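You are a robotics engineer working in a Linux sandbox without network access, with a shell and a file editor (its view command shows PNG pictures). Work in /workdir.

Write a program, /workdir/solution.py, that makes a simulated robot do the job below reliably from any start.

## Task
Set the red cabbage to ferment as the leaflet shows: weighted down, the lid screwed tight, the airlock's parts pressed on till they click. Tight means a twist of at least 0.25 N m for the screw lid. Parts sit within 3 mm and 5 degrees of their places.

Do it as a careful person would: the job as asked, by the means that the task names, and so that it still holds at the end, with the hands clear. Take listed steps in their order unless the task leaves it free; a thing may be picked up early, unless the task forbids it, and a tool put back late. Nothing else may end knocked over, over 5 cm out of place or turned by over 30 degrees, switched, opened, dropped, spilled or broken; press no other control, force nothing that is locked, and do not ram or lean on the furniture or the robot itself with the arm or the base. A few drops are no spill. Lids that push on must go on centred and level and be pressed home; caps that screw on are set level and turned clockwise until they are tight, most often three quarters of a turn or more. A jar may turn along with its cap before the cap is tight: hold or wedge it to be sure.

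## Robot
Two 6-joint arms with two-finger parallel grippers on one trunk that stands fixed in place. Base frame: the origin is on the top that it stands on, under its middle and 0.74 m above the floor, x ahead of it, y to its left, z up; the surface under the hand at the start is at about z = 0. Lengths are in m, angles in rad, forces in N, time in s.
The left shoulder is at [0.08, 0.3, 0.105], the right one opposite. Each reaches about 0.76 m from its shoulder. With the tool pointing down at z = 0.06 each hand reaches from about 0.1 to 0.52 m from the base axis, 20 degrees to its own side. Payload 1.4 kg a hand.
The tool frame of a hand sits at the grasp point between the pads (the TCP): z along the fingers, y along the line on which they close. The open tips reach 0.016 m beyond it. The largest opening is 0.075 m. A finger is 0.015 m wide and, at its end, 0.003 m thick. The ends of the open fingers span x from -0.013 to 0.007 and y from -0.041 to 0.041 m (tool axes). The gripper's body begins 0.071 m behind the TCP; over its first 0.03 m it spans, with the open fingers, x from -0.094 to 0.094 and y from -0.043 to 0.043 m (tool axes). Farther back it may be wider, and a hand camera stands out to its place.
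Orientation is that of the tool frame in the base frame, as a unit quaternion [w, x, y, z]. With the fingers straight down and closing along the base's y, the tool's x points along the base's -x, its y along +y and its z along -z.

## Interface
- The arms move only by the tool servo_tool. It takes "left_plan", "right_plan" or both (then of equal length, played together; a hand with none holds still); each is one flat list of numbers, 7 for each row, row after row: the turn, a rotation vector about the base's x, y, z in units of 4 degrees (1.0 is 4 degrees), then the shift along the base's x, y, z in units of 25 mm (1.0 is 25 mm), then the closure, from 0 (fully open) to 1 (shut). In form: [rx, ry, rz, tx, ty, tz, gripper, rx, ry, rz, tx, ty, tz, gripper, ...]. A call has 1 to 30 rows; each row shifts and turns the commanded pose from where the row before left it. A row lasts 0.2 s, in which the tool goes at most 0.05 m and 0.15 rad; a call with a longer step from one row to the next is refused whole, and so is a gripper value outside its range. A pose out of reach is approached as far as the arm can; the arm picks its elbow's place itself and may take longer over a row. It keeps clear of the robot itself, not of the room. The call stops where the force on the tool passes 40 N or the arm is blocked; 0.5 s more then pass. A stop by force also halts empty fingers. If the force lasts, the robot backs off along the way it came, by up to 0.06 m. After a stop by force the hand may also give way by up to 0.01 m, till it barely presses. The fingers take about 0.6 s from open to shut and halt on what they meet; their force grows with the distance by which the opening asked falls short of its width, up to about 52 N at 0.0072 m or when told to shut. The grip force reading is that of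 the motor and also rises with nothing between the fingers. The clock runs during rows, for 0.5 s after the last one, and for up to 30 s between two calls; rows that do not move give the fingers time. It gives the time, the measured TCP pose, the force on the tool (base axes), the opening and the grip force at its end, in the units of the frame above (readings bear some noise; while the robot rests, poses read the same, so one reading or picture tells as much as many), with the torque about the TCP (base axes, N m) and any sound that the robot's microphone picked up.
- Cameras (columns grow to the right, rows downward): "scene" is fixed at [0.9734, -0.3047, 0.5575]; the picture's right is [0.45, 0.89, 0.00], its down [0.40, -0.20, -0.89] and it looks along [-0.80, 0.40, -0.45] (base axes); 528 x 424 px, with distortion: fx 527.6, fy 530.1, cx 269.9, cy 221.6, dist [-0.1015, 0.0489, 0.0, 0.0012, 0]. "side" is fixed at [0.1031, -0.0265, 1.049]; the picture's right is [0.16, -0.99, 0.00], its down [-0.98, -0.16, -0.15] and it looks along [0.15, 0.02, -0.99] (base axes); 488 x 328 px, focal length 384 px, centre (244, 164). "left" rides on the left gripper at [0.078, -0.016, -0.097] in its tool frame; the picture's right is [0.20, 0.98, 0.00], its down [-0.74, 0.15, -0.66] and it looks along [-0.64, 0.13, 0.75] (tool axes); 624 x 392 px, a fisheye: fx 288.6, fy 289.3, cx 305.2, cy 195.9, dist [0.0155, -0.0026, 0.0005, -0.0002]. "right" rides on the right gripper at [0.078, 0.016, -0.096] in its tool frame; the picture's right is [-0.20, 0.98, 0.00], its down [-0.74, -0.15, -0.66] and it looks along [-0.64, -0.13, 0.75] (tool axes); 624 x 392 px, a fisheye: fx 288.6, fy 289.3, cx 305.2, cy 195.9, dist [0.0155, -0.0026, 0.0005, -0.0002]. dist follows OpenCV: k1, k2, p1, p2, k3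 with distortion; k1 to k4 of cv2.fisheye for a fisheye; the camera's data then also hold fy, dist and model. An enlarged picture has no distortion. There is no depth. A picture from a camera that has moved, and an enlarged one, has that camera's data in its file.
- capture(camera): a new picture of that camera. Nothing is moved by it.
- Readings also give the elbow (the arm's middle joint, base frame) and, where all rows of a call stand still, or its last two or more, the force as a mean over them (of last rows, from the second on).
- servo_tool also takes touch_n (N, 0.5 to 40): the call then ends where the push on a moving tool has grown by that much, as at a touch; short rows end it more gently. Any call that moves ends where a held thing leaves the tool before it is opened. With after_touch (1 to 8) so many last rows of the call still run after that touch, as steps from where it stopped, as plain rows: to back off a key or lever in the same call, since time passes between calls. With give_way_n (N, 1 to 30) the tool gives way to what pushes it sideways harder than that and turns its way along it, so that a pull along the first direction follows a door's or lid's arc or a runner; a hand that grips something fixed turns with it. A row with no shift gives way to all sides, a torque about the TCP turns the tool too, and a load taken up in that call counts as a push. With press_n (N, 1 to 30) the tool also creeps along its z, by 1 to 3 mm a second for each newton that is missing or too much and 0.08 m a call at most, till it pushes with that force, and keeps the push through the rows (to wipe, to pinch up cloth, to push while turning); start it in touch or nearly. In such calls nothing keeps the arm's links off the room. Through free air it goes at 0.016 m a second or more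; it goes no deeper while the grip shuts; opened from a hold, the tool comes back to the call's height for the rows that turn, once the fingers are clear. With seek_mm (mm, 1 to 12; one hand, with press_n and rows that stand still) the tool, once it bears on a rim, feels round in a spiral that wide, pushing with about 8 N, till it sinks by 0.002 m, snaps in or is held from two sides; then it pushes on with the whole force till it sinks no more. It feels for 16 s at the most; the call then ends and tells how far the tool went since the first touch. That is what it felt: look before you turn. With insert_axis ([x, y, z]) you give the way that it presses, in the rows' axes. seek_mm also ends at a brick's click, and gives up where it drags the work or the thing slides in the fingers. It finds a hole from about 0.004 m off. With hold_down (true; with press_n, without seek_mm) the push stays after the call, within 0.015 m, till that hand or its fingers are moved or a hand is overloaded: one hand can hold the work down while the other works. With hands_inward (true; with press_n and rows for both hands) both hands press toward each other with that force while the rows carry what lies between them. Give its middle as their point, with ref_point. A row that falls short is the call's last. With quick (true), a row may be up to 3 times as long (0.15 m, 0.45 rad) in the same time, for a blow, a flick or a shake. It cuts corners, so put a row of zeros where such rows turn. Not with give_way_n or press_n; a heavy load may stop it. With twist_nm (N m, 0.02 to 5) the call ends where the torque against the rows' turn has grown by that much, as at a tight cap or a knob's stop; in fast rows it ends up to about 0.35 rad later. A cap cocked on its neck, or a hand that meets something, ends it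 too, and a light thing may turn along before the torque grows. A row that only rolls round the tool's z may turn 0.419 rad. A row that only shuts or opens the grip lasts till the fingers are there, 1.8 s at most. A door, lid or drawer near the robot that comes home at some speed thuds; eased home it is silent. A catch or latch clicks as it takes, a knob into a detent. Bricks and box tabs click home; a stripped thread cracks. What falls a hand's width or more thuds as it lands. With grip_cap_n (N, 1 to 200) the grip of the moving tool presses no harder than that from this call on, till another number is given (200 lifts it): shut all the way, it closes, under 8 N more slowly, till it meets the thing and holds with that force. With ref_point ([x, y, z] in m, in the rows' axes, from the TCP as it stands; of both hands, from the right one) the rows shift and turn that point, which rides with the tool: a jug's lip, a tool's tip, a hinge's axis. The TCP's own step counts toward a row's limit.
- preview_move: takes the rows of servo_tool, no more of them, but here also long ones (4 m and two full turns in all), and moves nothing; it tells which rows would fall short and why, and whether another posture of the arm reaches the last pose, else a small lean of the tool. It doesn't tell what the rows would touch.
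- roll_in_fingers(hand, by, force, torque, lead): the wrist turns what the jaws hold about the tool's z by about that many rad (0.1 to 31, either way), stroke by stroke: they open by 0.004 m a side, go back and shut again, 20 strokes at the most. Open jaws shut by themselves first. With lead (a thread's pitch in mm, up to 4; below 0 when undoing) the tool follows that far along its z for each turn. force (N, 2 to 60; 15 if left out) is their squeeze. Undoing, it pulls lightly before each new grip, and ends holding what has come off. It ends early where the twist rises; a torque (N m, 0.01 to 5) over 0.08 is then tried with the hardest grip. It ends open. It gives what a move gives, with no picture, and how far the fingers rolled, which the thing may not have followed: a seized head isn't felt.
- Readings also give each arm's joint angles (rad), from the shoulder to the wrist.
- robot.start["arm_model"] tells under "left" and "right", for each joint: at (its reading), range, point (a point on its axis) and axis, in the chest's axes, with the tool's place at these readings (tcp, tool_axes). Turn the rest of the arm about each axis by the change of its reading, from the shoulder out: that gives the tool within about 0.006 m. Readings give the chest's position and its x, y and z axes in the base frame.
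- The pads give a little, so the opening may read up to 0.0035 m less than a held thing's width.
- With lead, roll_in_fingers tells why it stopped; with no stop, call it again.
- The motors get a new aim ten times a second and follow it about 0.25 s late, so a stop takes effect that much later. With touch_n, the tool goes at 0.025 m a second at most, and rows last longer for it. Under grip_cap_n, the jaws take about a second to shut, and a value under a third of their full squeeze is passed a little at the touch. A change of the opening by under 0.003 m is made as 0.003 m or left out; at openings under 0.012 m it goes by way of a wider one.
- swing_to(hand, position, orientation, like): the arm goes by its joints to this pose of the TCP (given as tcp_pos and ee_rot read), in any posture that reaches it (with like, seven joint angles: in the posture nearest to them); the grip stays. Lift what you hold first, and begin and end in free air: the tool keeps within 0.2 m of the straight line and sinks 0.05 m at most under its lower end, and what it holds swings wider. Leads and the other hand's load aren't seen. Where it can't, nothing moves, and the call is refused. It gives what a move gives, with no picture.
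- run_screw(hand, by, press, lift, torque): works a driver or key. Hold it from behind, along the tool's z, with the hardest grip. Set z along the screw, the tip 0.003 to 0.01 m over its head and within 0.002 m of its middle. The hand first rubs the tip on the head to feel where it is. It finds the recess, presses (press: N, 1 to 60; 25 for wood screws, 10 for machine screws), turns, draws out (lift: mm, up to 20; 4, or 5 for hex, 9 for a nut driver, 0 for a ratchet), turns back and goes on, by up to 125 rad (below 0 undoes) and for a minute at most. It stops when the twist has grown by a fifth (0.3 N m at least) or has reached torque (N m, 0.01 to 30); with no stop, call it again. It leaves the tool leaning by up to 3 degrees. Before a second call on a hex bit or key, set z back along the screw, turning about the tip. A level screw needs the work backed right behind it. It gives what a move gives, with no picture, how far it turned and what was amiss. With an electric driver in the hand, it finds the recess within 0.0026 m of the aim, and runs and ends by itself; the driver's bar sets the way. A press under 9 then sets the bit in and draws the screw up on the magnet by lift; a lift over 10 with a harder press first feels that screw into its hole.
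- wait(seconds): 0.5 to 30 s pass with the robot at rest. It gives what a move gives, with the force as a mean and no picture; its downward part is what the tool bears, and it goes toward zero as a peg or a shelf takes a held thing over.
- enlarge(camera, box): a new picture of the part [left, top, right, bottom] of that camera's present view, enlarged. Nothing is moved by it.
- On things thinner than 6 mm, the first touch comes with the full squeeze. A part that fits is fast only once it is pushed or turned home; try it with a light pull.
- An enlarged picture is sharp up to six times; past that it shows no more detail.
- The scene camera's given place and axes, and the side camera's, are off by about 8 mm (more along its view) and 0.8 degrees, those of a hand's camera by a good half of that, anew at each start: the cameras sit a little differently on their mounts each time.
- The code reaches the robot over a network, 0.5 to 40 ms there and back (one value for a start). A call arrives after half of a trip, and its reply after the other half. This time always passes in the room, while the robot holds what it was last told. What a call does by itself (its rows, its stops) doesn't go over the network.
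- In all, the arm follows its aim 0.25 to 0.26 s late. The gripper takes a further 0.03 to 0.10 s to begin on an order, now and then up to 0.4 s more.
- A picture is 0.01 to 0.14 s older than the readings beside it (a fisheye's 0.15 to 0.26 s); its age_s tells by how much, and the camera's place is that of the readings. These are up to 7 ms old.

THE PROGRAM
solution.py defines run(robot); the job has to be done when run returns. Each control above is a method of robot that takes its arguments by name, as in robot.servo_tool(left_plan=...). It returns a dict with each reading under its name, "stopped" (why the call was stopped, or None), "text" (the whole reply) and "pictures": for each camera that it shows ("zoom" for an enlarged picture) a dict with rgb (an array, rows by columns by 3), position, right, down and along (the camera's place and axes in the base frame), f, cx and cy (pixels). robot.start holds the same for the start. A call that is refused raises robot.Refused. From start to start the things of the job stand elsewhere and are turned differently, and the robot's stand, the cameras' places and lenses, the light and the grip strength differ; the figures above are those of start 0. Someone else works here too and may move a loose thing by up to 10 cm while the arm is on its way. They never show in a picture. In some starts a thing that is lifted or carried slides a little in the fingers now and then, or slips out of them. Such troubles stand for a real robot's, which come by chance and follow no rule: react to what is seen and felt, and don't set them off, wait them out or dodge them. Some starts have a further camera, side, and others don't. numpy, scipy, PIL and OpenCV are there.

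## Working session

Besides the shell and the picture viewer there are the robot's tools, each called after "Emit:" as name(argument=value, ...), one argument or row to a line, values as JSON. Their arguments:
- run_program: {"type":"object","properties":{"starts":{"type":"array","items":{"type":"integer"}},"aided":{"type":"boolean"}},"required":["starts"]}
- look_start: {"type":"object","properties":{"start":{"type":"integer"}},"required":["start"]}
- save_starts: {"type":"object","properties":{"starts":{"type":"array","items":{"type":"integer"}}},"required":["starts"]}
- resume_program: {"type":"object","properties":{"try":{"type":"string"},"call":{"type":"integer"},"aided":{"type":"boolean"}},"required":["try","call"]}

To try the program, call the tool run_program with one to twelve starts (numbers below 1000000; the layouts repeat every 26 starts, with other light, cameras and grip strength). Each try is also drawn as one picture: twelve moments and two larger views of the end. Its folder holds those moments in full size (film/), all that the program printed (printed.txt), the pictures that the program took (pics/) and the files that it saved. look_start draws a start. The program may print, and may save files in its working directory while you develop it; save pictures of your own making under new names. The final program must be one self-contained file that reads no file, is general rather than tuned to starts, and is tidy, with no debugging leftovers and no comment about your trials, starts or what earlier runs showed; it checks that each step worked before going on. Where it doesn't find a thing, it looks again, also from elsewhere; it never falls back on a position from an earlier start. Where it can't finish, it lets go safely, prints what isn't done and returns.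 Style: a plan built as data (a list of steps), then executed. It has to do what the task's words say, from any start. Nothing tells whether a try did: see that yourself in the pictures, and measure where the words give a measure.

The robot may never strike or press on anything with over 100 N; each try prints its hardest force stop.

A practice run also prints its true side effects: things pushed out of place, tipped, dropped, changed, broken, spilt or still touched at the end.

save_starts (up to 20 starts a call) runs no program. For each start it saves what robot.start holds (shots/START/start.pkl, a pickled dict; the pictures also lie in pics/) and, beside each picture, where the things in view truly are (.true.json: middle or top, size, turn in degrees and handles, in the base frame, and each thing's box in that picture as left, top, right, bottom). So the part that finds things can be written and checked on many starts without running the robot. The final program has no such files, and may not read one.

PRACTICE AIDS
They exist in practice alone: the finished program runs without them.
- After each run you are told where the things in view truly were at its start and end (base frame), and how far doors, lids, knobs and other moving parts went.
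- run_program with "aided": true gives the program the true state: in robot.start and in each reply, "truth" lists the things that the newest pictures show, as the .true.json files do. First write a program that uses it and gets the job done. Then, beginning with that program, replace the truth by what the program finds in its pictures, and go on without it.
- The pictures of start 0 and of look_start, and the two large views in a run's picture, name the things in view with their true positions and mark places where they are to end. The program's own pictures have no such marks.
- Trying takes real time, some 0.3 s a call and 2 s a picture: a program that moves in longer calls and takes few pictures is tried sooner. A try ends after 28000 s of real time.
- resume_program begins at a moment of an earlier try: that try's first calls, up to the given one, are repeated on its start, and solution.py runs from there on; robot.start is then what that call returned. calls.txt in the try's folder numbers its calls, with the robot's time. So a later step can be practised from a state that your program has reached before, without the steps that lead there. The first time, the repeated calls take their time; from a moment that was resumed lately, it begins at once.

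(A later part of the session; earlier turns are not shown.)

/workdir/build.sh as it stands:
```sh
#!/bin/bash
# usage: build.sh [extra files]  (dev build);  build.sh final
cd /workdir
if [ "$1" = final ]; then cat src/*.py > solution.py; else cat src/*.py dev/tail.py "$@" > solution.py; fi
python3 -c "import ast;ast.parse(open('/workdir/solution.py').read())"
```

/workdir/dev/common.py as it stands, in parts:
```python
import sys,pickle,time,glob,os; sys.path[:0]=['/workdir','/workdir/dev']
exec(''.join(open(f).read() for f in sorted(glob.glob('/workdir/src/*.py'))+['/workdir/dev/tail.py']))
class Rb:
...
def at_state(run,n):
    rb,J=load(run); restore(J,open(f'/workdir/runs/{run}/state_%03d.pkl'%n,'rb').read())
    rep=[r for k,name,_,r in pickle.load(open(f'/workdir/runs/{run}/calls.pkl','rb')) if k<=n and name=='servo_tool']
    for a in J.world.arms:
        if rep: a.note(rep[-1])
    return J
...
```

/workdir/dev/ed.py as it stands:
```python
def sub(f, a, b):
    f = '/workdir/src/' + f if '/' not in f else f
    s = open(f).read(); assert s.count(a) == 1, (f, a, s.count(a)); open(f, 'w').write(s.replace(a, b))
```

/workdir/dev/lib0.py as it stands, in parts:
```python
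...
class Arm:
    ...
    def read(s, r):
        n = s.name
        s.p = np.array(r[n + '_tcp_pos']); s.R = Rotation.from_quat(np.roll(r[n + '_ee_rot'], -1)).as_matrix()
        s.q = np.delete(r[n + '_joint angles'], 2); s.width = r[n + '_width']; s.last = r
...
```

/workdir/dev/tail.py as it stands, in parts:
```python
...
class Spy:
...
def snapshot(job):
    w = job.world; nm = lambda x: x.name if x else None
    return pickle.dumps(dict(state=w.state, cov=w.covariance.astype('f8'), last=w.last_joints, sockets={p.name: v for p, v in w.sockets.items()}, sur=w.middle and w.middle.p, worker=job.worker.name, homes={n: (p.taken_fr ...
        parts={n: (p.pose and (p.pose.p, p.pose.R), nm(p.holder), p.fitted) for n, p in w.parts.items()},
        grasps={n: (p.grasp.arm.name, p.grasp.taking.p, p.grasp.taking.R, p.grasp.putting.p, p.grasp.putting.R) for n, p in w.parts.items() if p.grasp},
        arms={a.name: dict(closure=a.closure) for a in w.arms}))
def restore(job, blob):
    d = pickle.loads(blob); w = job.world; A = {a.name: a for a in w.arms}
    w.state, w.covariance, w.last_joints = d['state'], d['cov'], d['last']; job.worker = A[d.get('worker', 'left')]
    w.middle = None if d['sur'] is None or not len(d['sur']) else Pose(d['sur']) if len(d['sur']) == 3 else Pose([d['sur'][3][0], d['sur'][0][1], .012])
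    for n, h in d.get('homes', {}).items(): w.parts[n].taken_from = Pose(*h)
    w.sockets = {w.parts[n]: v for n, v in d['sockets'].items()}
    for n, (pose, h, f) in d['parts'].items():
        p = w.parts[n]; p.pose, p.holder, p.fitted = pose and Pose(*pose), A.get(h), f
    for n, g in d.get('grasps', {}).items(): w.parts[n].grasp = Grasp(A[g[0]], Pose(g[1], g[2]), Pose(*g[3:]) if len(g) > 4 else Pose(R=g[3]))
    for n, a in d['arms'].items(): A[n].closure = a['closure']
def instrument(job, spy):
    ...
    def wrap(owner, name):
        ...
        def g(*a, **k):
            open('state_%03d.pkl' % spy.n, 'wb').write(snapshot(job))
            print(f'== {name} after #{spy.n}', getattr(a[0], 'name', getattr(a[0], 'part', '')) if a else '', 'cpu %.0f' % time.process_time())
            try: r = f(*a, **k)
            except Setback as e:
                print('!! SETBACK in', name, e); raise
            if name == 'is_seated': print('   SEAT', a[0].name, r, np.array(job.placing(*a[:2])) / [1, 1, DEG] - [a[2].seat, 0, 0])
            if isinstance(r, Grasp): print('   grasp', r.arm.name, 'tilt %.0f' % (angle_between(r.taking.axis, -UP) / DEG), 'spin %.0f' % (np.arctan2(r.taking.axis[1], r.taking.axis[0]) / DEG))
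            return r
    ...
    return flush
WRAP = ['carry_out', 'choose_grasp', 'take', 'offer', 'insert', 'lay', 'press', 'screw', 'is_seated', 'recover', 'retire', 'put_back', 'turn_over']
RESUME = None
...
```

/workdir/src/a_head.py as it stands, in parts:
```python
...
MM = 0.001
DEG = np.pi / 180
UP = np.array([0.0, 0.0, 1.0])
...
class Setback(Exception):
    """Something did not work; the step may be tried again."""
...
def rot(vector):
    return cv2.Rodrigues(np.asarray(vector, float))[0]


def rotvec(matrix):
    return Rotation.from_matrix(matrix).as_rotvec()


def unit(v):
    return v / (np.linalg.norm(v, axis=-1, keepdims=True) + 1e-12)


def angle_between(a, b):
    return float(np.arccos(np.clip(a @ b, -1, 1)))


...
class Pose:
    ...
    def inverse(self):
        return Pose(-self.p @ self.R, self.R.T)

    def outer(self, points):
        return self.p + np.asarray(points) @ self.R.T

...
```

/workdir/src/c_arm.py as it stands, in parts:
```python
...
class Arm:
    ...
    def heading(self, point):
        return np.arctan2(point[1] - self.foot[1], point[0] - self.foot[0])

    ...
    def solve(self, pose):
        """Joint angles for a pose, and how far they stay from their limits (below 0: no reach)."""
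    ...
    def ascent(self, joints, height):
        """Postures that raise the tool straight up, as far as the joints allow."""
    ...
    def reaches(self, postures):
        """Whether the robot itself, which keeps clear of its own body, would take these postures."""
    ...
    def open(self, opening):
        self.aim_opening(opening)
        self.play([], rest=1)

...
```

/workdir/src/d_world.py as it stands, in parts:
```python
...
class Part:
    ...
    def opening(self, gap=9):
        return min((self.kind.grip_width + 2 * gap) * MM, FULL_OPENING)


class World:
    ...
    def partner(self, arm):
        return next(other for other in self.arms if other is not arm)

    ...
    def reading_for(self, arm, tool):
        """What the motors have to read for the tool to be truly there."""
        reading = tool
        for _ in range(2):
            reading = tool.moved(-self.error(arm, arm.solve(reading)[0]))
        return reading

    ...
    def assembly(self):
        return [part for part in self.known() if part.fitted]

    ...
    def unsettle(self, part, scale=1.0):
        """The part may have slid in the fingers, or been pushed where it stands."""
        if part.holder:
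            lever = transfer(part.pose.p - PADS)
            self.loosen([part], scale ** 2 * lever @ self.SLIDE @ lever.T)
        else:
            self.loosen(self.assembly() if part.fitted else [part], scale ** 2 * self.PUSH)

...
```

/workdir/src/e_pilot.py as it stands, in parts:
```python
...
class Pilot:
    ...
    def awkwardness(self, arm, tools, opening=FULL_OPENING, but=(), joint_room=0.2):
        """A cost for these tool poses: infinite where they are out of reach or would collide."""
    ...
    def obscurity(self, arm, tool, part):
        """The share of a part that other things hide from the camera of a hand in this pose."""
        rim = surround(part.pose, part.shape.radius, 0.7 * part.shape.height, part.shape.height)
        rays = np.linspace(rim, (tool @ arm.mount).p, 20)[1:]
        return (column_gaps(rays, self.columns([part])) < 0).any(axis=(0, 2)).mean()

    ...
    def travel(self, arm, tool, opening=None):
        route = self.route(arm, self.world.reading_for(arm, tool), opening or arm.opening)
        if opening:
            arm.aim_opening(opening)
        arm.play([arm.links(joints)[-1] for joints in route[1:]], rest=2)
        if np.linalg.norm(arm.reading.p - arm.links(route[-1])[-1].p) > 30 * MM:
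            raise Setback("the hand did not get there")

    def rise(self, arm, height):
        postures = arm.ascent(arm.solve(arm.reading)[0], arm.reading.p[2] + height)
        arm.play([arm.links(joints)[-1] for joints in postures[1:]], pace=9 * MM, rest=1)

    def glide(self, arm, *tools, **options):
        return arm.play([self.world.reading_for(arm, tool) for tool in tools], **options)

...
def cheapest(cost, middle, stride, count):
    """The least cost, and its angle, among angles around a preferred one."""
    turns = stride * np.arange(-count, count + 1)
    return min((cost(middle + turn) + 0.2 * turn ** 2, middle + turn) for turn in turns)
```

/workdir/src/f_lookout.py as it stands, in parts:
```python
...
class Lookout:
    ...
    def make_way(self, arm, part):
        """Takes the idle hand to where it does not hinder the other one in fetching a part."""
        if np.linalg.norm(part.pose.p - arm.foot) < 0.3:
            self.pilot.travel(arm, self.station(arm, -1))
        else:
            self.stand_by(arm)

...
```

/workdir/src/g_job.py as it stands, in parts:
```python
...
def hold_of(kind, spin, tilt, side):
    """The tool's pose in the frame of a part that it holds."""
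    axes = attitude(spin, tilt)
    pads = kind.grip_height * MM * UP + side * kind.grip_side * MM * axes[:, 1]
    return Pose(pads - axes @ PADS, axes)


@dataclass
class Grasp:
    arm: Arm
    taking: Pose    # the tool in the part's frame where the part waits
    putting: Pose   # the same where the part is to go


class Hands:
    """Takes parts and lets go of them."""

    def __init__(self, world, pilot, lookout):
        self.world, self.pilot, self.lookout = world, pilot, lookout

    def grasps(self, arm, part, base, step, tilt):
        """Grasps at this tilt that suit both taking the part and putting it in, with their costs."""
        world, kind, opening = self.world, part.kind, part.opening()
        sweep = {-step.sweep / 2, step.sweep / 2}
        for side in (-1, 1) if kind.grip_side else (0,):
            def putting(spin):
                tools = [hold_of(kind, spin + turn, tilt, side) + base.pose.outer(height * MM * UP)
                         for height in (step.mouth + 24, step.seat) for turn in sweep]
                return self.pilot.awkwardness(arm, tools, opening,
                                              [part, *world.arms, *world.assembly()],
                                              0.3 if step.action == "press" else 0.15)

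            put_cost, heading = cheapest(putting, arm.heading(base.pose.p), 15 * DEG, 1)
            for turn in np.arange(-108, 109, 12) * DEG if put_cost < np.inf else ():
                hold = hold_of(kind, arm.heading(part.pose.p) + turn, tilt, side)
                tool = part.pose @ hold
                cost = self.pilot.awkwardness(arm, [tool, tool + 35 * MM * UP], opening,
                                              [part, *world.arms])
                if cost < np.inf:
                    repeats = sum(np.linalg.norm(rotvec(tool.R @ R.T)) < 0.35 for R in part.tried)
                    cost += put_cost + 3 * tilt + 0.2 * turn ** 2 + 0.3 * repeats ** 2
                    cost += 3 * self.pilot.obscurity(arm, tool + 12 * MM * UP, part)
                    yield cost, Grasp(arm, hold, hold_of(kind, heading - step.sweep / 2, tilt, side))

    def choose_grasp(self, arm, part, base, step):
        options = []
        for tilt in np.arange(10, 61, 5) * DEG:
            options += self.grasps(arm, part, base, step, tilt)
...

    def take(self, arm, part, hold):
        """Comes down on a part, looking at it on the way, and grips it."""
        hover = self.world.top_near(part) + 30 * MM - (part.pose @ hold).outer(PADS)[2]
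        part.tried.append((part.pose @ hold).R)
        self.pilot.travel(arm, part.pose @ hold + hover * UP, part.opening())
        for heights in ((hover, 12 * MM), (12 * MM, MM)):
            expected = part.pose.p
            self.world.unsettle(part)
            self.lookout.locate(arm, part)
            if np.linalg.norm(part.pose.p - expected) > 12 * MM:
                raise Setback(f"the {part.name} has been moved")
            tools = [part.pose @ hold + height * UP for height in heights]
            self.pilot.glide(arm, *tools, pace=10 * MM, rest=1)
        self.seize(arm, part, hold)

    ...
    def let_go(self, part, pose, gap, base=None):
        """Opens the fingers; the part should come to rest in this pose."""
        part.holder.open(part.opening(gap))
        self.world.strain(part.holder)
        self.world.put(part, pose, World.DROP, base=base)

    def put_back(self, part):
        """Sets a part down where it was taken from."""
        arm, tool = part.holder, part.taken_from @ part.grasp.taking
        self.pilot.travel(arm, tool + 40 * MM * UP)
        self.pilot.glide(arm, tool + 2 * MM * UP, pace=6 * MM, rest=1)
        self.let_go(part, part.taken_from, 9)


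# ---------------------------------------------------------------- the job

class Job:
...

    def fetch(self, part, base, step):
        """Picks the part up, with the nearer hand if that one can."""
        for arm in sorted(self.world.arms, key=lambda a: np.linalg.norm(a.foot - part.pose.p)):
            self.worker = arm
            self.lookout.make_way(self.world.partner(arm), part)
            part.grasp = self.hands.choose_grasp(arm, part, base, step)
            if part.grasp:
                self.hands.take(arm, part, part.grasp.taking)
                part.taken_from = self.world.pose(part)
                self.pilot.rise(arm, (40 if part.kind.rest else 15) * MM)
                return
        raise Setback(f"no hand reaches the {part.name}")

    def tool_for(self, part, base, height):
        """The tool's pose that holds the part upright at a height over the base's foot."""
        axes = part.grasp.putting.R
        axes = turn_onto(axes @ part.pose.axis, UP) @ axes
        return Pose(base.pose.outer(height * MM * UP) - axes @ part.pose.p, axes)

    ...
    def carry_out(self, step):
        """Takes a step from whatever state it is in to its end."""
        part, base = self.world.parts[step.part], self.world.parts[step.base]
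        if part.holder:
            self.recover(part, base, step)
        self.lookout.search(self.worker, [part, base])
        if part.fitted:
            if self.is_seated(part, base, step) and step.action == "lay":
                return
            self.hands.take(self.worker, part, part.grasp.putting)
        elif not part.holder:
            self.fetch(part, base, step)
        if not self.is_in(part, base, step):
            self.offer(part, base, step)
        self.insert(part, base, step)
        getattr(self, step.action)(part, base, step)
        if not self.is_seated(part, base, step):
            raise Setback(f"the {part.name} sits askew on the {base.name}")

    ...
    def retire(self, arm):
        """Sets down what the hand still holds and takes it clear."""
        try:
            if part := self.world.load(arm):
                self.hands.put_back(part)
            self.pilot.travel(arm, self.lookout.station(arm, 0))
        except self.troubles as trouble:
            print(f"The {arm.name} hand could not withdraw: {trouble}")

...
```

```bash
cd /workdir && cat > /tmp/e2.py <<'E'
from ed import sub
s=open('/workdir/src/g_job.py').read()
a=s.index('@dataclass\nclass Grasp'); b=s.index('    def take(')
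s=s[:a]+'''@dataclass
class Grasp:
    taking: Pose    # the tool in the part's frame where the part waits
    putting: Pose   # the same where the part is to go


class Hands:
    """Takes parts and lets go of them."""

    def __init__(self, world, pilot, lookout):
        self.world, self.pilot, self.lookout = world, pilot, lookout

    def ways_to_take(self, arm, part, tilt, side):
        """The holds at this tilt in which the part can be taken, with their costs."""
        for turn in np.arange(-108, 109, 12) * DEG:
            hold = hold_of(part.kind, arm.heading(part.pose.p) + turn, tilt, side)
            tool = part.pose @ hold
            cost = self.pilot.awkwardness(arm, [tool, tool + 35 * MM * UP], part.opening(),
                                          [part, *self.world.arms])
            if cost < np.inf:
                repeats = sum(np.linalg.norm(rotvec(tool.R @ R.T)) < 0.35 for R in part.tried)
                cost += 3 * self.pilot.obscurity(arm, tool + 12 * MM * UP, part)
                yield cost + 3 * tilt + 0.2 * turn ** 2 + 0.3 * repeats ** 2, hold

    def way_to_put(self, arm, part, step, tilt, side):
        """The best hold at this tilt in which the part can be put in, with its cost."""
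        base = self.world.parts[step.base].pose
        ignored = [part, *self.world.arms, *self.world.assembly()]

        def cost(spin):
            tools = [hold_of(part.kind, spin + turn, tilt, side) + base.outer(height * MM * UP)
                     for height in (step.mouth + 24, step.seat)
                     for turn in {-step.sweep / 2, step.sweep / 2}]
            return self.pilot.awkwardness(arm, tools, part.opening(), ignored,
                                          0.3 if step.action == "press" else 0.15)

        least, spin = cheapest(cost, arm.heading(base.p), 15 * DEG, 1)
        return least, hold_of(part.kind, spin - step.sweep / 2, tilt, side)

    def choose_grasp(self, arm, part, step=None):
        """The best grasp for taking a part and, if a step is given, for putting it in."""
        options = []
        for tilt in np.arange(0, 61, 5) * DEG:
            for side in (-1, 1) if part.kind.grip_side else (0,):
                extra, putting = self.way_to_put(arm, part, step, tilt, side) if step else (0, None)
                if extra < np.inf:
                    options += [(cost + extra, Grasp(taking, putting))
                                for cost, taking in self.ways_to_take(arm, part, tilt, side)]
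            if len(options) > 45:
                break
        for _, grasp in sorted(options, key=lambda option: option[0]):
            nearest = part.pose @ grasp.taking + 6 * MM * unit(arm.foot - part.pose.p)
            joints = arm.solve(self.world.reading_for(arm, nearest))[0]
            if arm.reaches(arm.ascent(joints, nearest.p[2] + 40 * MM)[::-1]):
                return grasp
        return None

    def pick_up(self, arm, part, grasp):
        self.take(arm, part, grasp.taking)
        part.grasp, part.taken_from = grasp, self.world.pose(part)
        self.pilot.rise(arm, (40 if part.kind.rest else 15) * MM)

'''+s[b:]
a=s.index('    def put_back('); b=s.index('# ---------------------------------------------------------------- the job')
s=s[:a]+'''    def set_down(self, part):
        """Sets a part down in the handiest of the places that parts have been taken from."""
        world, arm = self.world, part.holder
        options = []
        for other in world.parts.values():
            if other.taken_from and bool(other.kind.rest) == bool(part.kind.rest):
                place = np.r_[other.taken_from.p[:2], part.taken_from.p[2]]
                for turn in np.arange(0, 360, 20) * DEG:
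                    pose = Pose(place, rot(turn * UP) @ part.taken_from.R)
                    cost = self.pilot.awkwardness(arm, [pose @ part.pose.inverse() + 35 * MM * UP])
                    cost += 10 * abs(np.linalg.norm(place - arm.foot) - 0.28)
                    options.append((cost + 0.2 * arm.solve(pose @ part.pose.inverse())[0][5] ** 2, pose))
        _, pose = min(options, key=lambda option: option[0])
        tool = pose @ part.pose.inverse()
        self.pilot.travel(arm, tool + 40 * MM * UP)
        self.pilot.glide(arm, tool + 40 * MM * UP, tool + 3 * MM * UP, pace=8 * MM, rest=1)
        self.let_go(part, Pose(pose.p), 9)
        self.world.unsettle(part)
        self.pilot.rise(arm, 30 * MM)


'''+s[b:]
a=s.index('    def fetch('); b=s.index('    def tool_for(')
s=s[:a]+'''    def fetch(self, part, step):
        """Picks the part up, with the nearer hand if that one can."""
        for arm in sorted(self.world.arms, key=lambda a: np.linalg.norm(a.foot - part.pose.p)):
            self.worker = arm
            self.lookout.make_way(self.world.partner(arm), part)
            if grasp := self.hands.choose_grasp(arm, part, step):
                return self.hands.pick_up(arm, part, grasp)
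            if grasp := self.hands.choose_grasp(arm, part):
                self.hands.pick_up(arm, part, grasp)
                self.hands.set_down(part)
                raise Setback(f"the {part.name} lay awkwardly and had to be moved first")
        raise Setback(f"no hand reaches the {part.name}")

'''+s[b:]
s=s.replace('self.fetch(part, base, step)','self.fetch(part, step)').replace('self.hands.put_back(part)','self.hands.set_down(part)')
open('/workdir/src/g_job.py','w').write(s)
t='/workdir/dev/tail.py'
sub(t,"(p.grasp.arm.name, p.grasp.taking.p","('', p.grasp.taking.p")
sub(t,"for n, p in w.parts.items() if p.grasp}","for n, p in w.parts.items() if p.grasp and p.grasp.putting}")
sub(t,"Grasp(A[g[0]], Pose","Grasp(Pose")
sub(t,"print('   grasp', r.arm.name,","print('   grasp', a[0].name,")
sub(t,"'put_back'","'set_down'")
E
PYTHONPATH=dev python3 /tmp/e2.py && ./build.sh; cd dev; cat > s9.py <<'E'
from common import *
for run,n in (('019_start12',249),('019_start3',240)):
    J=at_state(run,n); P=J.world.parts; a=J.world.arms[0]; p=P['ring']; g=J.hands.choose_grasp(a,p); t=p.pose@g.taking
    print(p.pose.p, angle_between(t.axis,-UP)/DEG, (np.arctan2(-t.R[0,1],t.R[1,1])-a.heading(p.pose.p))/DEG, a.solve(t), {k:v.taken_from.p*1e3 for k,v in P.items() if v.taken_from})
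E
python3 s9.py
```

```text
[0.2 0.3 0. ] 0.0 47.99999999999999 (array([ 0. , -0.4,  2.6,  1. ,  1.6,  0.6]), np.float64(0.4523110276617535)) {'plate': array([338.7, 168.5,  12. ]), 'weight 1': array([259.9, 278. ,  12.1]), 'weight 2': array([345.4, 282.3,  12. ]), 'gasket': array([187.5, 161.4,  12.1]), 'lid': array([ 357.8, -199. ,   11.9])}
[0.2 0.3 0. ] 0.0 48.0 (array([ 0. , -0.4,  2.5,  1. ,  1.6,  0.6]), np.float64(0.4564819639840188)) {'plate': array([333.5, 162.5,  11.9]), 'weight 1': array([264. , 269.8,  12. ]), 'weight 2': array([349.1, 269.5,  11.9]), 'gasket': array([184.2, 159.7,  12.1]), 'lid': array([ 333.1, -206.2,   11.8])}
```

```bash
cd /workdir && PYTHONPATH=dev python3 - <<'E'
from ed import sub
sub('g_job.py','''                    cost = self.pilot.awkwardness(arm, [pose @ part.pose.inverse() + 35 * MM * UP])
                    cost += 10 * abs(np.linalg.norm(place - arm.foot) - 0.28)
                    options.append((cost + 0.2 * arm.solve(pose @ part.pose.inverse())[0][5] ** 2, pose))
''','''                    tool = pose @ part.pose.inverse()
                    cost = self.pilot.awkwardness(arm, [tool + 5 * MM * UP, tool + 40 * MM * UP])
                    cost += 10 * abs(np.linalg.norm(place - arm.foot) - 0.28)
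                    options.append((cost + 0.2 * arm.solve(tool)[0][5] ** 2, pose))
''')
E
./build.sh
```

```text
(no output)
```

Emit:
run_program(
  starts=[29,38,34,48,28,37,41,47,44,36],
  aided=true,
)

```text
start 29: the program ran to its end; ended at 1046 s after 713 calls; force stops 0; side effects: none; picture: runs/025_start29/film.png
truly, at the start (base frame, m): red cabbage jar middle [0.257, 0.047, 0.092], turned -89.0 degrees; press plate middle [0.331, 0.163, 0.034], turned -89.0 degrees; stoneware weight middle [0.347, 0.271, 0.02], turned -89.0 degrees; stoneware weight middle [0.262, 0.27, 0.02], turned -89.0 degrees; silicone gasket middle [0.181, 0.161, 0.017], turned -89.0 degrees; month ring middle [0.17, 0.271, 0.017], turned -89.0 degrees; airlock float middle [0.236, -0.253, 0.028], turned -89.0 degrees; screw lid middle [0.33, -0.206, 0.034], turned -89.0 degrees; rubber bung middle [0.156, -0.178, 0.039], turned -89.0 degrees; airlock cup middle [0.157, -0.235, 0.056], turned -89.0 degrees; airlock cap middle [0.23, -0.172, 0.018], turned -89.0 degrees; airlock block middle [0.156, -0.208, 0.026], turned -89.0 degrees; blue t-shirt middle [0.249, -0.528, 0.044], its own corners (two of the hem, then the upper outer ends) [[0.258, -0.622, 0.003], [0.231, -0.518, 0.002], [0.378, -0.609, 0.012], [0.19, -0.597, 0.001]], the middle of its top edge [0.282, -0.418, 0.005], 12% lying open; cabbage leaflet middle [0.553, 0.035, 0.133], turned -99.0 degrees; folded blue t-shirt middle [0.567, -0.511, 0.009], turned -1.0 degrees; folded blue t-shirt middle [0.572, -0.528, 0.029], turned 1.0 degrees
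truly, at the end (base frame, m): red cabbage jar middle [0.258, 0.045, 0.092], turned -88.0 degrees; press plate middle [0.257, 0.044, 0.146], turned -143.0 degrees; stoneware weight middle [0.258, 0.044, 0.151], turned -133.0 degrees; stoneware weight middle [0.257, 0.043, 0.136], turned -156.0 degrees; silicone gasket middle [0.258, 0.046, 0.17], turned -119.0 degrees; month ring middle [0.259, 0.045, 0.184], turned 99.0 degrees; airlock float middle [0.41, -0.142, 0.01], turned -155.0 degrees; screw lid middle [0.258, 0.045, 0.181], turned -173.0 degrees; rubber bung middle [0.258, 0.045, 0.202], turned -1.0 degrees; airlock cup middle [0.258, 0.046, 0.231], turned -25.0 degrees; airlock cap middle [0.23, -0.172, 0.018], turned -89.0 degrees; airlock block middle [0.159, -0.202, 0.026], turned -89.0 degrees; blue t-shirt middle [0.249, -0.528, 0.044], its own corners (two of the hem, then the upper outer ends) [[0.258, -0.622, 0.003], [0.231, -0.518, 0.002], [0.378, -0.609, 0.012], [0.19, -0.597, 0.001]], the middle of its top edge [0.282, -0.418, 0.005], 12% lying open; beech work board middle [0.258, 0.015, 0.006], turned -89.0 degrees; cabbage leaflet middle [0.553, 0.035, 0.133], turned -99.0 degrees
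------------------------------------------------------------------------------------------------------------------------------------------------------------------------------------------------------------------------------------------------------------------------------------------------------------------------------------------------------------------------------------------------------------------------------------------------------------------------------------------------------------------------------------------------------------------------------------------------------------------------------------------------------------------------------------------------------------------------------------------------------------------------------------------------------------------------------------------------------------------------------------------------------------------------------------------------------------------------------------------------------------------------------------------------------------------------------------------------------------------------------------------------------------------------------------------------------------------------------------------------------------------------------------------------------------------------------------------------------------------------------------------------------------------------------------------------------------------------------------------------------------------------------------------------------------------------------------------------------------------------------------------------------------------------------------------------------------------------------------------------------------------------------------------------------------------------------------------------------------------------------------------------------------------------------------------------------------------------------------------------------------------------------------------------------------------------------------------------------------------------------------------------------------------------------------------------------------------------------------------------------------------------------------------------------------------------------------------------------------------------------------------------------------------------------------------------------------------------------------------------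---------------------------------------------------------------------------------------------------

start 38: the program ran to its end; ended at 651 s after 484 calls; force stops 0; side effects: none; picture: runs/025_start38/film.png
truly, at the start (base frame, m): red cabbage jar middle [0.27, 0.05, 0.092], turned -86.0 degrees; press plate middle [0.337, 0.169, 0.034], turned -86.0 degrees; stoneware weight middle [0.347, 0.278, 0.02], turned -86.0 degrees; stoneware weight middle [0.263, 0.273, 0.02], turned -86.0 degrees; silicone gasket middle [0.188, 0.16, 0.017], turned -86.0 degrees; month ring middle [0.171, 0.269, 0.017], turned -86.0 degrees; airlock float middle [0.264, -0.251, 0.028], turned -86.0 degrees; screw lid middle [0.356, -0.199, 0.034], turned -86.0 degrees; rubber bung middle [0.181, -0.181, 0.039], turned -86.0 degrees; airlock cup middle [0.184, -0.237, 0.056], turned -86.0 degrees; airlock cap middle [0.254, -0.171, 0.018], turned -86.0 degrees; airlock block middle [0.183, -0.211, 0.026], turned -86.0 degrees; blue t-shirt middle [0.249, -0.528, 0.044], its own corners (two of the hem, then the upper outer ends) [[0.258, -0.622, 0.003], [0.231, -0.518, 0.002], [0.378, -0.609, 0.012], [0.19, -0.597, 0.001]], the middle of its top edge [0.282, -0.418, 0.005], 12% lying open; cabbage leaflet middle [0.579, -0.069, 0.133], turned -88.0 degrees; folded blue t-shirt middle [0.567, -0.511, 0.009], turned -1.0 degrees; folded blue t-shirt middle [0.572, -0.528, 0.029], turned 1.0 degrees
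truly, at the end (base frame, m): red cabbage jar middle [0.268, 0.049, 0.092], turned -89.0 degrees; press plate middle [0.268, 0.05, 0.146], turned -114.0 degrees; stoneware weight middle [0.269, 0.051, 0.151], turned -134.0 degrees; stoneware weight middle [0.268, 0.05, 0.136], turned -143.0 degrees; silicone gasket middle [0.267, 0.049, 0.17], turned -135.0 degrees; month ring middle [0.269, 0.049, 0.184], turned -172.0 degrees; airlock float middle [0.231, -0.179, 0.027], turned -3.0 degrees; screw lid middle [0.268, 0.049, 0.181], turned -175.0 degrees; rubber bung middle [0.268, 0.049, 0.202], turned -4.0 degrees; airlock cup middle [0.23, -0.195, 0.029], turned -3.0 degrees; airlock cap middle [0.358, -0.198, 0.018], turned -6.0 degrees; airlock block middle [0.183, -0.207, 0.026], turned -90.0 degrees; blue t-shirt middle [0.249, -0.528, 0.044], its own corners (two of the hem, then the upper outer ends) [[0.258, -0.622, 0.003], [0.231, -0.518, 0.002], [0.378, -0.609, 0.012], [0.19, -0.597, 0.001]], the middle of its top edge [0.282, -0.418, 0.005], 12% lying open; beech work board middle [0.272, 0.018, 0.006], turned -86.0 degrees; cabbage leaflet middle [0.579, -0.069, 0.133], turned -88.0 degrees
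------------------------------------------------------------------------------------------------------------------------------------------------------------------------------------------------------------------------------------------------------------------------------------------------------------------------------------------------------------------------------------------------------------------------------------------------------------------------------------------------------------------------------------------------------------------------------------------------------------------------------------------------------------------------------------------------------------------------------------------------------------------------------------------------------------------------------------------------------------------------------------------------------------------------------------------------------------------------------------------------------------------------------------------------------------------------------------------------------------------------------------------------------------------------------------------------------------------------------------------------------------------------------------------------------------------------------------------------------------------------------------------------------------------------------------------------------------------------------------------------------------------------------------------------------------------------------------------------------------------------------------------------------------------------------------------------------------------------------------------------------------------------------------------------------------------------------------------------------------------------------------------------------------------------------------------------------------------------------------------------------------------------------------------------------------------------------------------------------------------------------------------------------------------------------------------------------------------------------------------------------------------------------------------------------------------------------------------------------------------------------------------------------------------------------------------------------------------------------------------------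---------------------------------------------------------------------------------------------------

start 34: the program ran to its end; ended at 539 s after 428 calls; force stops 0; side effects: none; picture: runs/025_start34/film.png
truly, at the start (base frame, m): red cabbage jar middle [0.28, 0.054, 0.092], turned -92.0 degrees; press plate middle [0.36, 0.166, 0.034], turned -92.0 degrees; stoneware weight middle [0.381, 0.274, 0.02], turned -92.0 degrees; stoneware weight middle [0.296, 0.277, 0.02], turned -92.0 degrees; silicone gasket middle [0.21, 0.172, 0.017], turned -92.0 degrees; month ring middle [0.204, 0.282, 0.017], turned -92.0 degrees; airlock float middle [0.244, -0.245, 0.028], turned -92.0 degrees; screw lid middle [0.341, -0.202, 0.034], turned -92.0 degrees; rubber bung middle [0.168, -0.166, 0.039], turned -92.0 degrees; airlock cup middle [0.166, -0.223, 0.056], turned -92.0 degrees; airlock cap middle [0.242, -0.164, 0.018], turned -92.0 degrees; airlock block middle [0.167, -0.196, 0.026], turned -92.0 degrees; blue t-shirt middle [0.249, -0.528, 0.044], its own corners (two of the hem, then the upper outer ends) [[0.258, -0.622, 0.003], [0.231, -0.518, 0.002], [0.378, -0.609, 0.012], [0.19, -0.597, 0.001]], the middle of its top edge [0.282, -0.418, 0.005], 12% lying open; cabbage leaflet middle [0.553, 0.032, 0.133], turned -87.0 degrees; folded blue t-shirt middle [0.567, -0.511, 0.009], turned -1.0 degrees; folded blue t-shirt middle [0.572, -0.528, 0.029], turned 1.0 degrees
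truly, at the end (base frame, m): red cabbage jar middle [0.285, 0.048, 0.092], turned -87.0 degrees; press plate middle [0.285, 0.046, 0.146], turned -111.0 degrees; stoneware weight middle [0.285, 0.046, 0.151], turned -130.0 degrees; stoneware weight middle [0.285, 0.047, 0.136], turned -129.0 degrees; silicone gasket middle [0.284, 0.048, 0.17], turned -65.0 degrees; month ring middle [0.286, 0.049, 0.184], turned -168.0 degrees; airlock float middle [0.285, 0.048, 0.247], turned 4.0 degrees; screw lid middle [0.285, 0.048, 0.181], turned 149.0 degrees; rubber bung middle [0.285, 0.048, 0.202], turned -30.0 degrees; airlock cup middle [0.285, 0.048, 0.231], turned -29.0 degrees; airlock cap middle [0.285, 0.048, 0.264], turned -143.0 degrees; airlock block middle [0.168, -0.193, 0.026], turned -91.0 degrees; blue t-shirt middle [0.249, -0.528, 0.044], its own corners (two of the hem, then the upper outer ends) [[0.258, -0.622, 0.003], [0.231, -0.518, 0.002], [0.378, -0.609, 0.012], [0.19, -0.597, 0.001]], the middle of its top edge [0.282, -0.418, 0.005], 12% lying open; beech work board middle [0.279, 0.021, 0.006], turned -92.0 degrees; cabbage leaflet middle [0.553, 0.032, 0.133], turned -87.0 degrees
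------------------------------------------------------------------------------------------------------------------------------------------------------------------------------------------------------------------------------------------------------------------------------------------------------------------------------------------------------------------------------------------------------------------------------------------------------------------------------------------------------------------------------------------------------------------------------------------------------------------------------------------------------------------------------------------------------------------------------------------------------------------------------------------------------------------------------------------------------------------------------------------------------------------------------------------------------------------------------------------------------------------------------------------------------------------------------------------------------------------------------------------------------------------------------------------------------------------------------------------------------------------------------------------------------------------------------------------------------------------------------------------------------------------------------------------------------------------------------------------------------------------------------------------------------------------------------------------------------------------------------------------------------------------------------------------------------------------------------------------------------------------------------------------------------------------------------------------------------------------------------------------------------------------------------------------------------------------------------------------------------------------------------------------------------------------------------------------------------------------------------------------------------------------------------------------------------------------------------------------------------------------------------------------------------------------------------------------------------------------------------------------------------------------------------------------------------------------------------------------------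---------------------------------------------------------------------------------------------------

start 48: the program ran to its end; ended at 514 s after 437 calls; force stops 0; side effects: none; picture: runs/025_start48/film.png
truly, at the start (base frame, m): red cabbage jar middle [0.279, 0.082, 0.092], turned -88.0 degrees; press plate middle [0.351, 0.199, 0.034], turned -88.0 degrees; stoneware weight middle [0.364, 0.307, 0.02], turned -88.0 degrees; stoneware weight middle [0.279, 0.305, 0.02], turned -88.0 degrees; silicone gasket middle [0.201, 0.194, 0.017], turned -88.0 degrees; month ring middle [0.187, 0.304, 0.017], turned -88.0 degrees; airlock float middle [0.264, -0.219, 0.028], turned -88.0 degrees; screw lid middle [0.357, -0.17, 0.034], turned -88.0 degrees; rubber bung middle [0.183, -0.146, 0.039], turned -88.0 degrees; airlock cup middle [0.184, -0.203, 0.056], turned -88.0 degrees; airlock cap middle [0.256, -0.138, 0.018], turned -88.0 degrees; blue t-shirt middle [0.299, -0.478, 0.044], its own corners (two of the hem, then the upper outer ends) [[0.308, -0.572, 0.003], [0.281, -0.468, 0.002], [0.428, -0.559, 0.012], [0.24, -0.547, 0.001]], the middle of its top edge [0.332, -0.368, 0.005], 12% lying open; airlock block middle [0.184, -0.176, 0.026], turned -88.0 degrees; beech work board middle [0.28, 0.05, 0.006], turned -88.0 degrees; folded blue t-shirt middle [0.617, -0.461, 0.009], turned -1.0 degrees; folded blue t-shirt middle [0.622, -0.478, 0.029], turned 1.0 degrees
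truly, at the end (base frame, m): red cabbage jar middle [0.276, 0.082, 0.092], turned -92.0 degrees; press plate middle [0.276, 0.081, 0.146], turned -118.0 degrees; stoneware weight middle [0.275, 0.08, 0.151], turned -138.0 degrees; stoneware weight middle [0.275, 0.081, 0.136], turned -150.0 degrees; silicone gasket middle [0.276, 0.082, 0.17], turned -144.0 degrees; month ring middle [0.277, 0.082, 0.184], turned -173.0 degrees; airlock float middle [0.275, 0.083, 0.247], turned -25.0 degrees; screw lid middle [0.276, 0.082, 0.181], turned 142.0 degrees; rubber bung middle [0.276, 0.082, 0.202], turned -44.0 degrees; airlock cup middle [0.276, 0.082, 0.231], turned -30.0 degrees; airlock cap middle [0.276, 0.082, 0.264], turned -151.0 degrees; airlock block middle [0.186, -0.173, 0.026], turned -88.0 degrees; blue t-shirt middle [0.299, -0.478, 0.044], its own corners (two of the hem, then the upper outer ends) [[0.308, -0.572, 0.003], [0.281, -0.468, 0.002], [0.428, -0.559, 0.012], [0.24, -0.547, 0.001]], the middle of its top edge [0.332, -0.368, 0.005], 12% lying open; beech work board middle [0.28, 0.05, 0.006], turned -88.0 degrees; cabbage leaflet middle [0.589, 0.047, 0.133], turned -89.0 degrees
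------------------------------------------------------------------------------------------------------------------------------------------------------------------------------------------------------------------------------------------------------------------------------------------------------------------------------------------------------------------------------------------------------------------------------------------------------------------------------------------------------------------------------------------------------------------------------------------------------------------------------------------------------------------------------------------------------------------------------------------------------------------------------------------------------------------------------------------------------------------------------------------------------------------------------------------------------------------------------------------------------------------------------------------------------------------------------------------------------------------------------------------------------------------------------------------------------------------------------------------------------------------------------------------------------------------------------------------------------------------------------------------------------------------------------------------------------------------------------------------------------------------------------------------------------------------------------------------------------------------------------------------------------------------------------------------------------------------------------------------------------------------------------------------------------------------------------------------------------------------------------------------------------------------------------------------------------------------------------------------------------------------------------------------------------------------------------------------------------------------------------------------------------------------------------------------------------------------------------------------------------------------------------------------------------------------------------------------------------------------------------------------------------------------------------------------------------------------------------------------------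---------------------------------------------------------------------------------------------------

start 28: the program ran to its end; ended at 596 s after 514 calls; force stops 0; side effects: none; picture: runs/025_start28/film.png
truly, at the start (base frame, m): red cabbage jar middle [0.362, 0.07, 0.092], turned -90.0 degrees; press plate middle [0.437, 0.186, 0.034], turned -90.0 degrees; stoneware weight middle [0.453, 0.294, 0.02], turned -90.0 degrees; stoneware weight middle [0.368, 0.293, 0.02], turned -90.0 degrees; silicone gasket middle [0.287, 0.185, 0.017], turned -90.0 degrees; month ring middle [0.276, 0.295, 0.017], turned -90.0 degrees; airlock float middle [0.338, -0.23, 0.028], turned -90.0 degrees; screw lid middle [0.433, -0.183, 0.034], turned -90.0 degrees; rubber bung middle [0.259, -0.154, 0.039], turned -90.0 degrees; airlock cup middle [0.259, -0.211, 0.056], turned -90.0 degrees; airlock cap middle [0.333, -0.149, 0.018], turned -90.0 degrees; airlock block middle [0.259, -0.184, 0.026], turned -90.0 degrees; blue t-shirt middle [0.299, -0.478, 0.044], its own corners (two of the hem, then the upper outer ends) [[0.308, -0.572, 0.003], [0.281, -0.468, 0.002], [0.428, -0.559, 0.012], [0.24, -0.547, 0.001]], the middle of its top edge [0.332, -0.368, 0.005], 12% lying open; beech work board middle [0.362, 0.038, 0.006], turned -90.0 degrees; folded blue t-shirt middle [0.617, -0.461, 0.009], turned -1.0 degrees; folded blue t-shirt middle [0.622, -0.478, 0.029], turned 1.0 degrees
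truly, at the end (base frame, m): red cabbage jar middle [0.36, 0.069, 0.092], turned -93.0 degrees; press plate middle [0.358, 0.07, 0.146], turned -113.0 degrees; stoneware weight middle [0.359, 0.071, 0.151], turned -129.0 degrees; stoneware weight middle [0.359, 0.07, 0.136], turned -128.0 degrees; silicone gasket middle [0.36, 0.069, 0.17], turned -95.0 degrees; month ring middle [0.36, 0.069, 0.184], turned -150.0 degrees; airlock float middle [0.36, 0.071, 0.247], turned -53.0 degrees; screw lid middle [0.36, 0.069, 0.181], turned -160.0 degrees; rubber bung middle [0.36, 0.069, 0.202], turned 13.0 degrees; airlock cup middle [0.359, 0.069, 0.231], turned -43.0 degrees; airlock cap middle [0.359, 0.07, 0.264], turned -152.0 degrees; airlock block middle [0.263, -0.179, 0.026], turned -89.0 degrees; blue t-shirt middle [0.299, -0.478, 0.044], its own corners (two of the hem, then the upper outer ends) [[0.308, -0.572, 0.003], [0.281, -0.468, 0.002], [0.428, -0.559, 0.012], [0.24, -0.547, 0.001]], the middle of its top edge [0.332, -0.368, 0.005], 12% lying open; beech work board middle [0.362, 0.039, 0.006], turned -90.0 degrees
----------------------------------------------------------------------------------------------------------------------------------------------------------------------------------------------------------------------------------------------------------------------------------------------------------------------------------------------------------------------------------------------------------------------------------------------------------------------------------------------------------------------------------------------------------------------------------------------------------------------------------------------------------------------------------------------------------------------------------------------------------------------------------------------------------------------------------------------------------------------------------------------------------------------------------------------------------------------------------------------------------------------------------------------------------------------------------------------------------------------------------------------------------------------------------------------------------------------------------------------------------------------------------------------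-----------------------------------------------------------------------------------------------------------------------------------------------------------------------------------------------------------------------------------------------------------------------------------------------------------------------------------------------------------------------------------------------------------------------------------------------------------------------------------------------------------------------------------------------------------------------------------------------------------------------------------------------------------------------------------------------------------------------------------------------------------------------------------------------------------------------------------------------------------------------------------------------------------------------------------------------------------------------------------------------------------------------------------------------------------------------------------------------------------------------------------------------------------------------------------------------------------------------------------------------------------------------------------------------------

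start 37: the program ran to its end; ended at 585 s after 504 calls; force stops 0; side effects: none; picture: runs/025_start37/film.png
truly, at the start (base frame, m): red cabbage jar middle [0.306, 0.081, 0.092], turned -91.0 degrees; press plate middle [0.383, 0.195, 0.034], turned -91.0 degrees; stoneware weight middle [0.401, 0.303, 0.02], turned -91.0 degrees; stoneware weight middle [0.316, 0.304, 0.02], turned -91.0 degrees; silicone gasket middle [0.233, 0.197, 0.017], turned -91.0 degrees; month ring middle [0.224, 0.307, 0.017], turned -91.0 degrees; airlock float middle [0.277, -0.219, 0.028], turned -91.0 degrees; screw lid middle [0.372, -0.174, 0.034], turned -91.0 degrees; rubber bung middle [0.199, -0.141, 0.039], turned -91.0 degrees; airlock cup middle [0.198, -0.198, 0.056], turned -91.0 degrees; airlock cap middle [0.273, -0.138, 0.018], turned -91.0 degrees; blue t-shirt middle [0.299, -0.478, 0.044], its own corners (two of the hem, then the upper outer ends) [[0.308, -0.572, 0.003], [0.281, -0.468, 0.002], [0.428, -0.559, 0.012], [0.24, -0.547, 0.001]], the middle of its top edge [0.332, -0.368, 0.005], 12% lying open; airlock block middle [0.198, -0.171, 0.026], turned -91.0 degrees; cabbage leaflet middle [0.584, 0.097, 0.133], turned -90.0 degrees; beech work board middle [0.306, 0.049, 0.006], turned -91.0 degrees; folded blue t-shirt middle [0.617, -0.461, 0.009], turned -1.0 degrees
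truly, at the end (base frame, m): red cabbage jar middle [0.307, 0.081, 0.092], turned -94.0 degrees; press plate middle [0.309, 0.08, 0.146], turned -113.0 degrees; stoneware weight middle [0.308, 0.08, 0.151], turned -134.0 degrees; stoneware weight middle [0.309, 0.079, 0.136], turned -134.0 degrees; silicone gasket middle [0.306, 0.082, 0.17], turned -89.0 degrees; month ring middle [0.308, 0.081, 0.184], turned -175.0 degrees; airlock float middle [0.308, 0.082, 0.247], turned -42.0 degrees; screw lid middle [0.307, 0.081, 0.181], turned 128.0 degrees; rubber bung middle [0.307, 0.081, 0.202], turned 31.0 degrees; airlock cup middle [0.307, 0.081, 0.231], turned -30.0 degrees; airlock cap middle [0.307, 0.081, 0.264], turned -132.0 degrees; airlock block middle [0.2, -0.166, 0.026], turned -90.0 degrees; blue t-shirt middle [0.299, -0.478, 0.044], its own corners (two of the hem, then the upper outer ends) [[0.308, -0.572, 0.003], [0.281, -0.468, 0.002], [0.428, -0.559, 0.012], [0.24, -0.547, 0.001]], the middle of its top edge [0.332, -0.368, 0.005], 12% lying open; beech work board middle [0.306, 0.049, 0.006], turned -91.0 degrees; cabbage leaflet middle [0.584, 0.097, 0.133], turned -90.0 degrees
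------------------------------------------------------------------------------------------------------------------------------------------------------------------------------------------------------------------------------------------------------------------------------------------------------------------------------------------------------------------------------------------------------------------------------------------------------------------------------------------------------------------------------------------------------------------------------------------------------------------------------------------------------------------------------------------------------------------------------------------------------------------------------------------------------------------------------------------------------------------------------------------------------------------------------------------------------------------------------------------------------------------------------------------------------------------------------------------------------------------------------------------------------------------------------------------------------------------------------------------------------------------------------------------------------------------------------------------------------------------------------------------------------------------------------------------------------------------------------------------------------------------------------------------------------------------------------------------------------------------------------------------------------------------------------------------------------------------------------------------------------------------------------------------------------------------------------------------------------------------------------------------------------------------------------------------------------------------------------------------------------------------------------------------------------------------------------------------------------------------------------------------------------------------------------------------------------------------------------------------------------------------------------------------------------------------------------------------------------------------------------------------------------------------------------------------------------------------------------------------------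---------------------------------------------------------------------------------------------------

start 41: the program ran to its end; ended at 473 s after 387 calls; force stops 0; side effects: none; picture: runs/025_start41/film.png
truly, at the start (base frame, m): red cabbage jar middle [0.282, 0.052, 0.092], turned -88.0 degrees; press plate middle [0.352, 0.17, 0.034], turned -88.0 degrees; stoneware weight middle [0.365, 0.278, 0.02], turned -88.0 degrees; stoneware weight middle [0.28, 0.275, 0.02], turned -88.0 degrees; silicone gasket middle [0.202, 0.163, 0.017], turned -88.0 degrees; month ring middle [0.188, 0.273, 0.017], turned -88.0 degrees; airlock float middle [0.269, -0.249, 0.028], turned -88.0 degrees; screw lid middle [0.362, -0.199, 0.034], turned -88.0 degrees; rubber bung middle [0.187, -0.176, 0.039], turned -88.0 degrees; airlock cup middle [0.189, -0.233, 0.056], turned -88.0 degrees; airlock cap middle [0.261, -0.168, 0.018], turned -88.0 degrees; airlock block middle [0.188, -0.206, 0.026], turned -88.0 degrees; blue t-shirt middle [0.249, -0.528, 0.044], its own corners (two of the hem, then the upper outer ends) [[0.258, -0.622, 0.003], [0.231, -0.518, 0.002], [0.378, -0.609, 0.012], [0.19, -0.597, 0.001]], the middle of its top edge [0.282, -0.418, 0.005], 12% lying open; cabbage leaflet middle [0.595, -0.073, 0.133], turned -89.0 degrees; folded blue t-shirt middle [0.567, -0.511, 0.009], turned -1.0 degrees; folded blue t-shirt middle [0.572, -0.528, 0.029], turned 1.0 degrees
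truly, at the end (base frame, m): red cabbage jar middle [0.282, 0.052, 0.092], turned -88.0 degrees; press plate middle [0.281, 0.052, 0.146], turned -112.0 degrees; stoneware weight middle [0.281, 0.051, 0.151], turned -133.0 degrees; stoneware weight middle [0.281, 0.052, 0.136], turned -125.0 degrees; silicone gasket middle [0.282, 0.052, 0.17], turned -110.0 degrees; month ring middle [0.221, 0.266, 0.017], turned -82.0 degrees; airlock float middle [0.269, -0.249, 0.028], turned -88.0 degrees; screw lid middle [0.282, 0.052, 0.181], turned -175.0 degrees; rubber bung middle [0.187, -0.176, 0.039], turned -88.0 degrees; airlock cup middle [0.189, -0.233, 0.056], turned -88.0 degrees; airlock cap middle [0.261, -0.168, 0.018], turned -88.0 degrees; airlock block middle [0.188, -0.206, 0.026], turned -88.0 degrees; blue t-shirt middle [0.249, -0.528, 0.044], its own corners (two of the hem, then the upper outer ends) [[0.258, -0.622, 0.003], [0.231, -0.518, 0.002], [0.378, -0.609, 0.012], [0.19, -0.597, 0.001]], the middle of its top edge [0.282, -0.418, 0.005], 12% lying open; beech work board middle [0.283, 0.02, 0.006], turned -88.0 degrees; cabbage leaflet middle [0.595, -0.073, 0.133], turned -89.0 degrees
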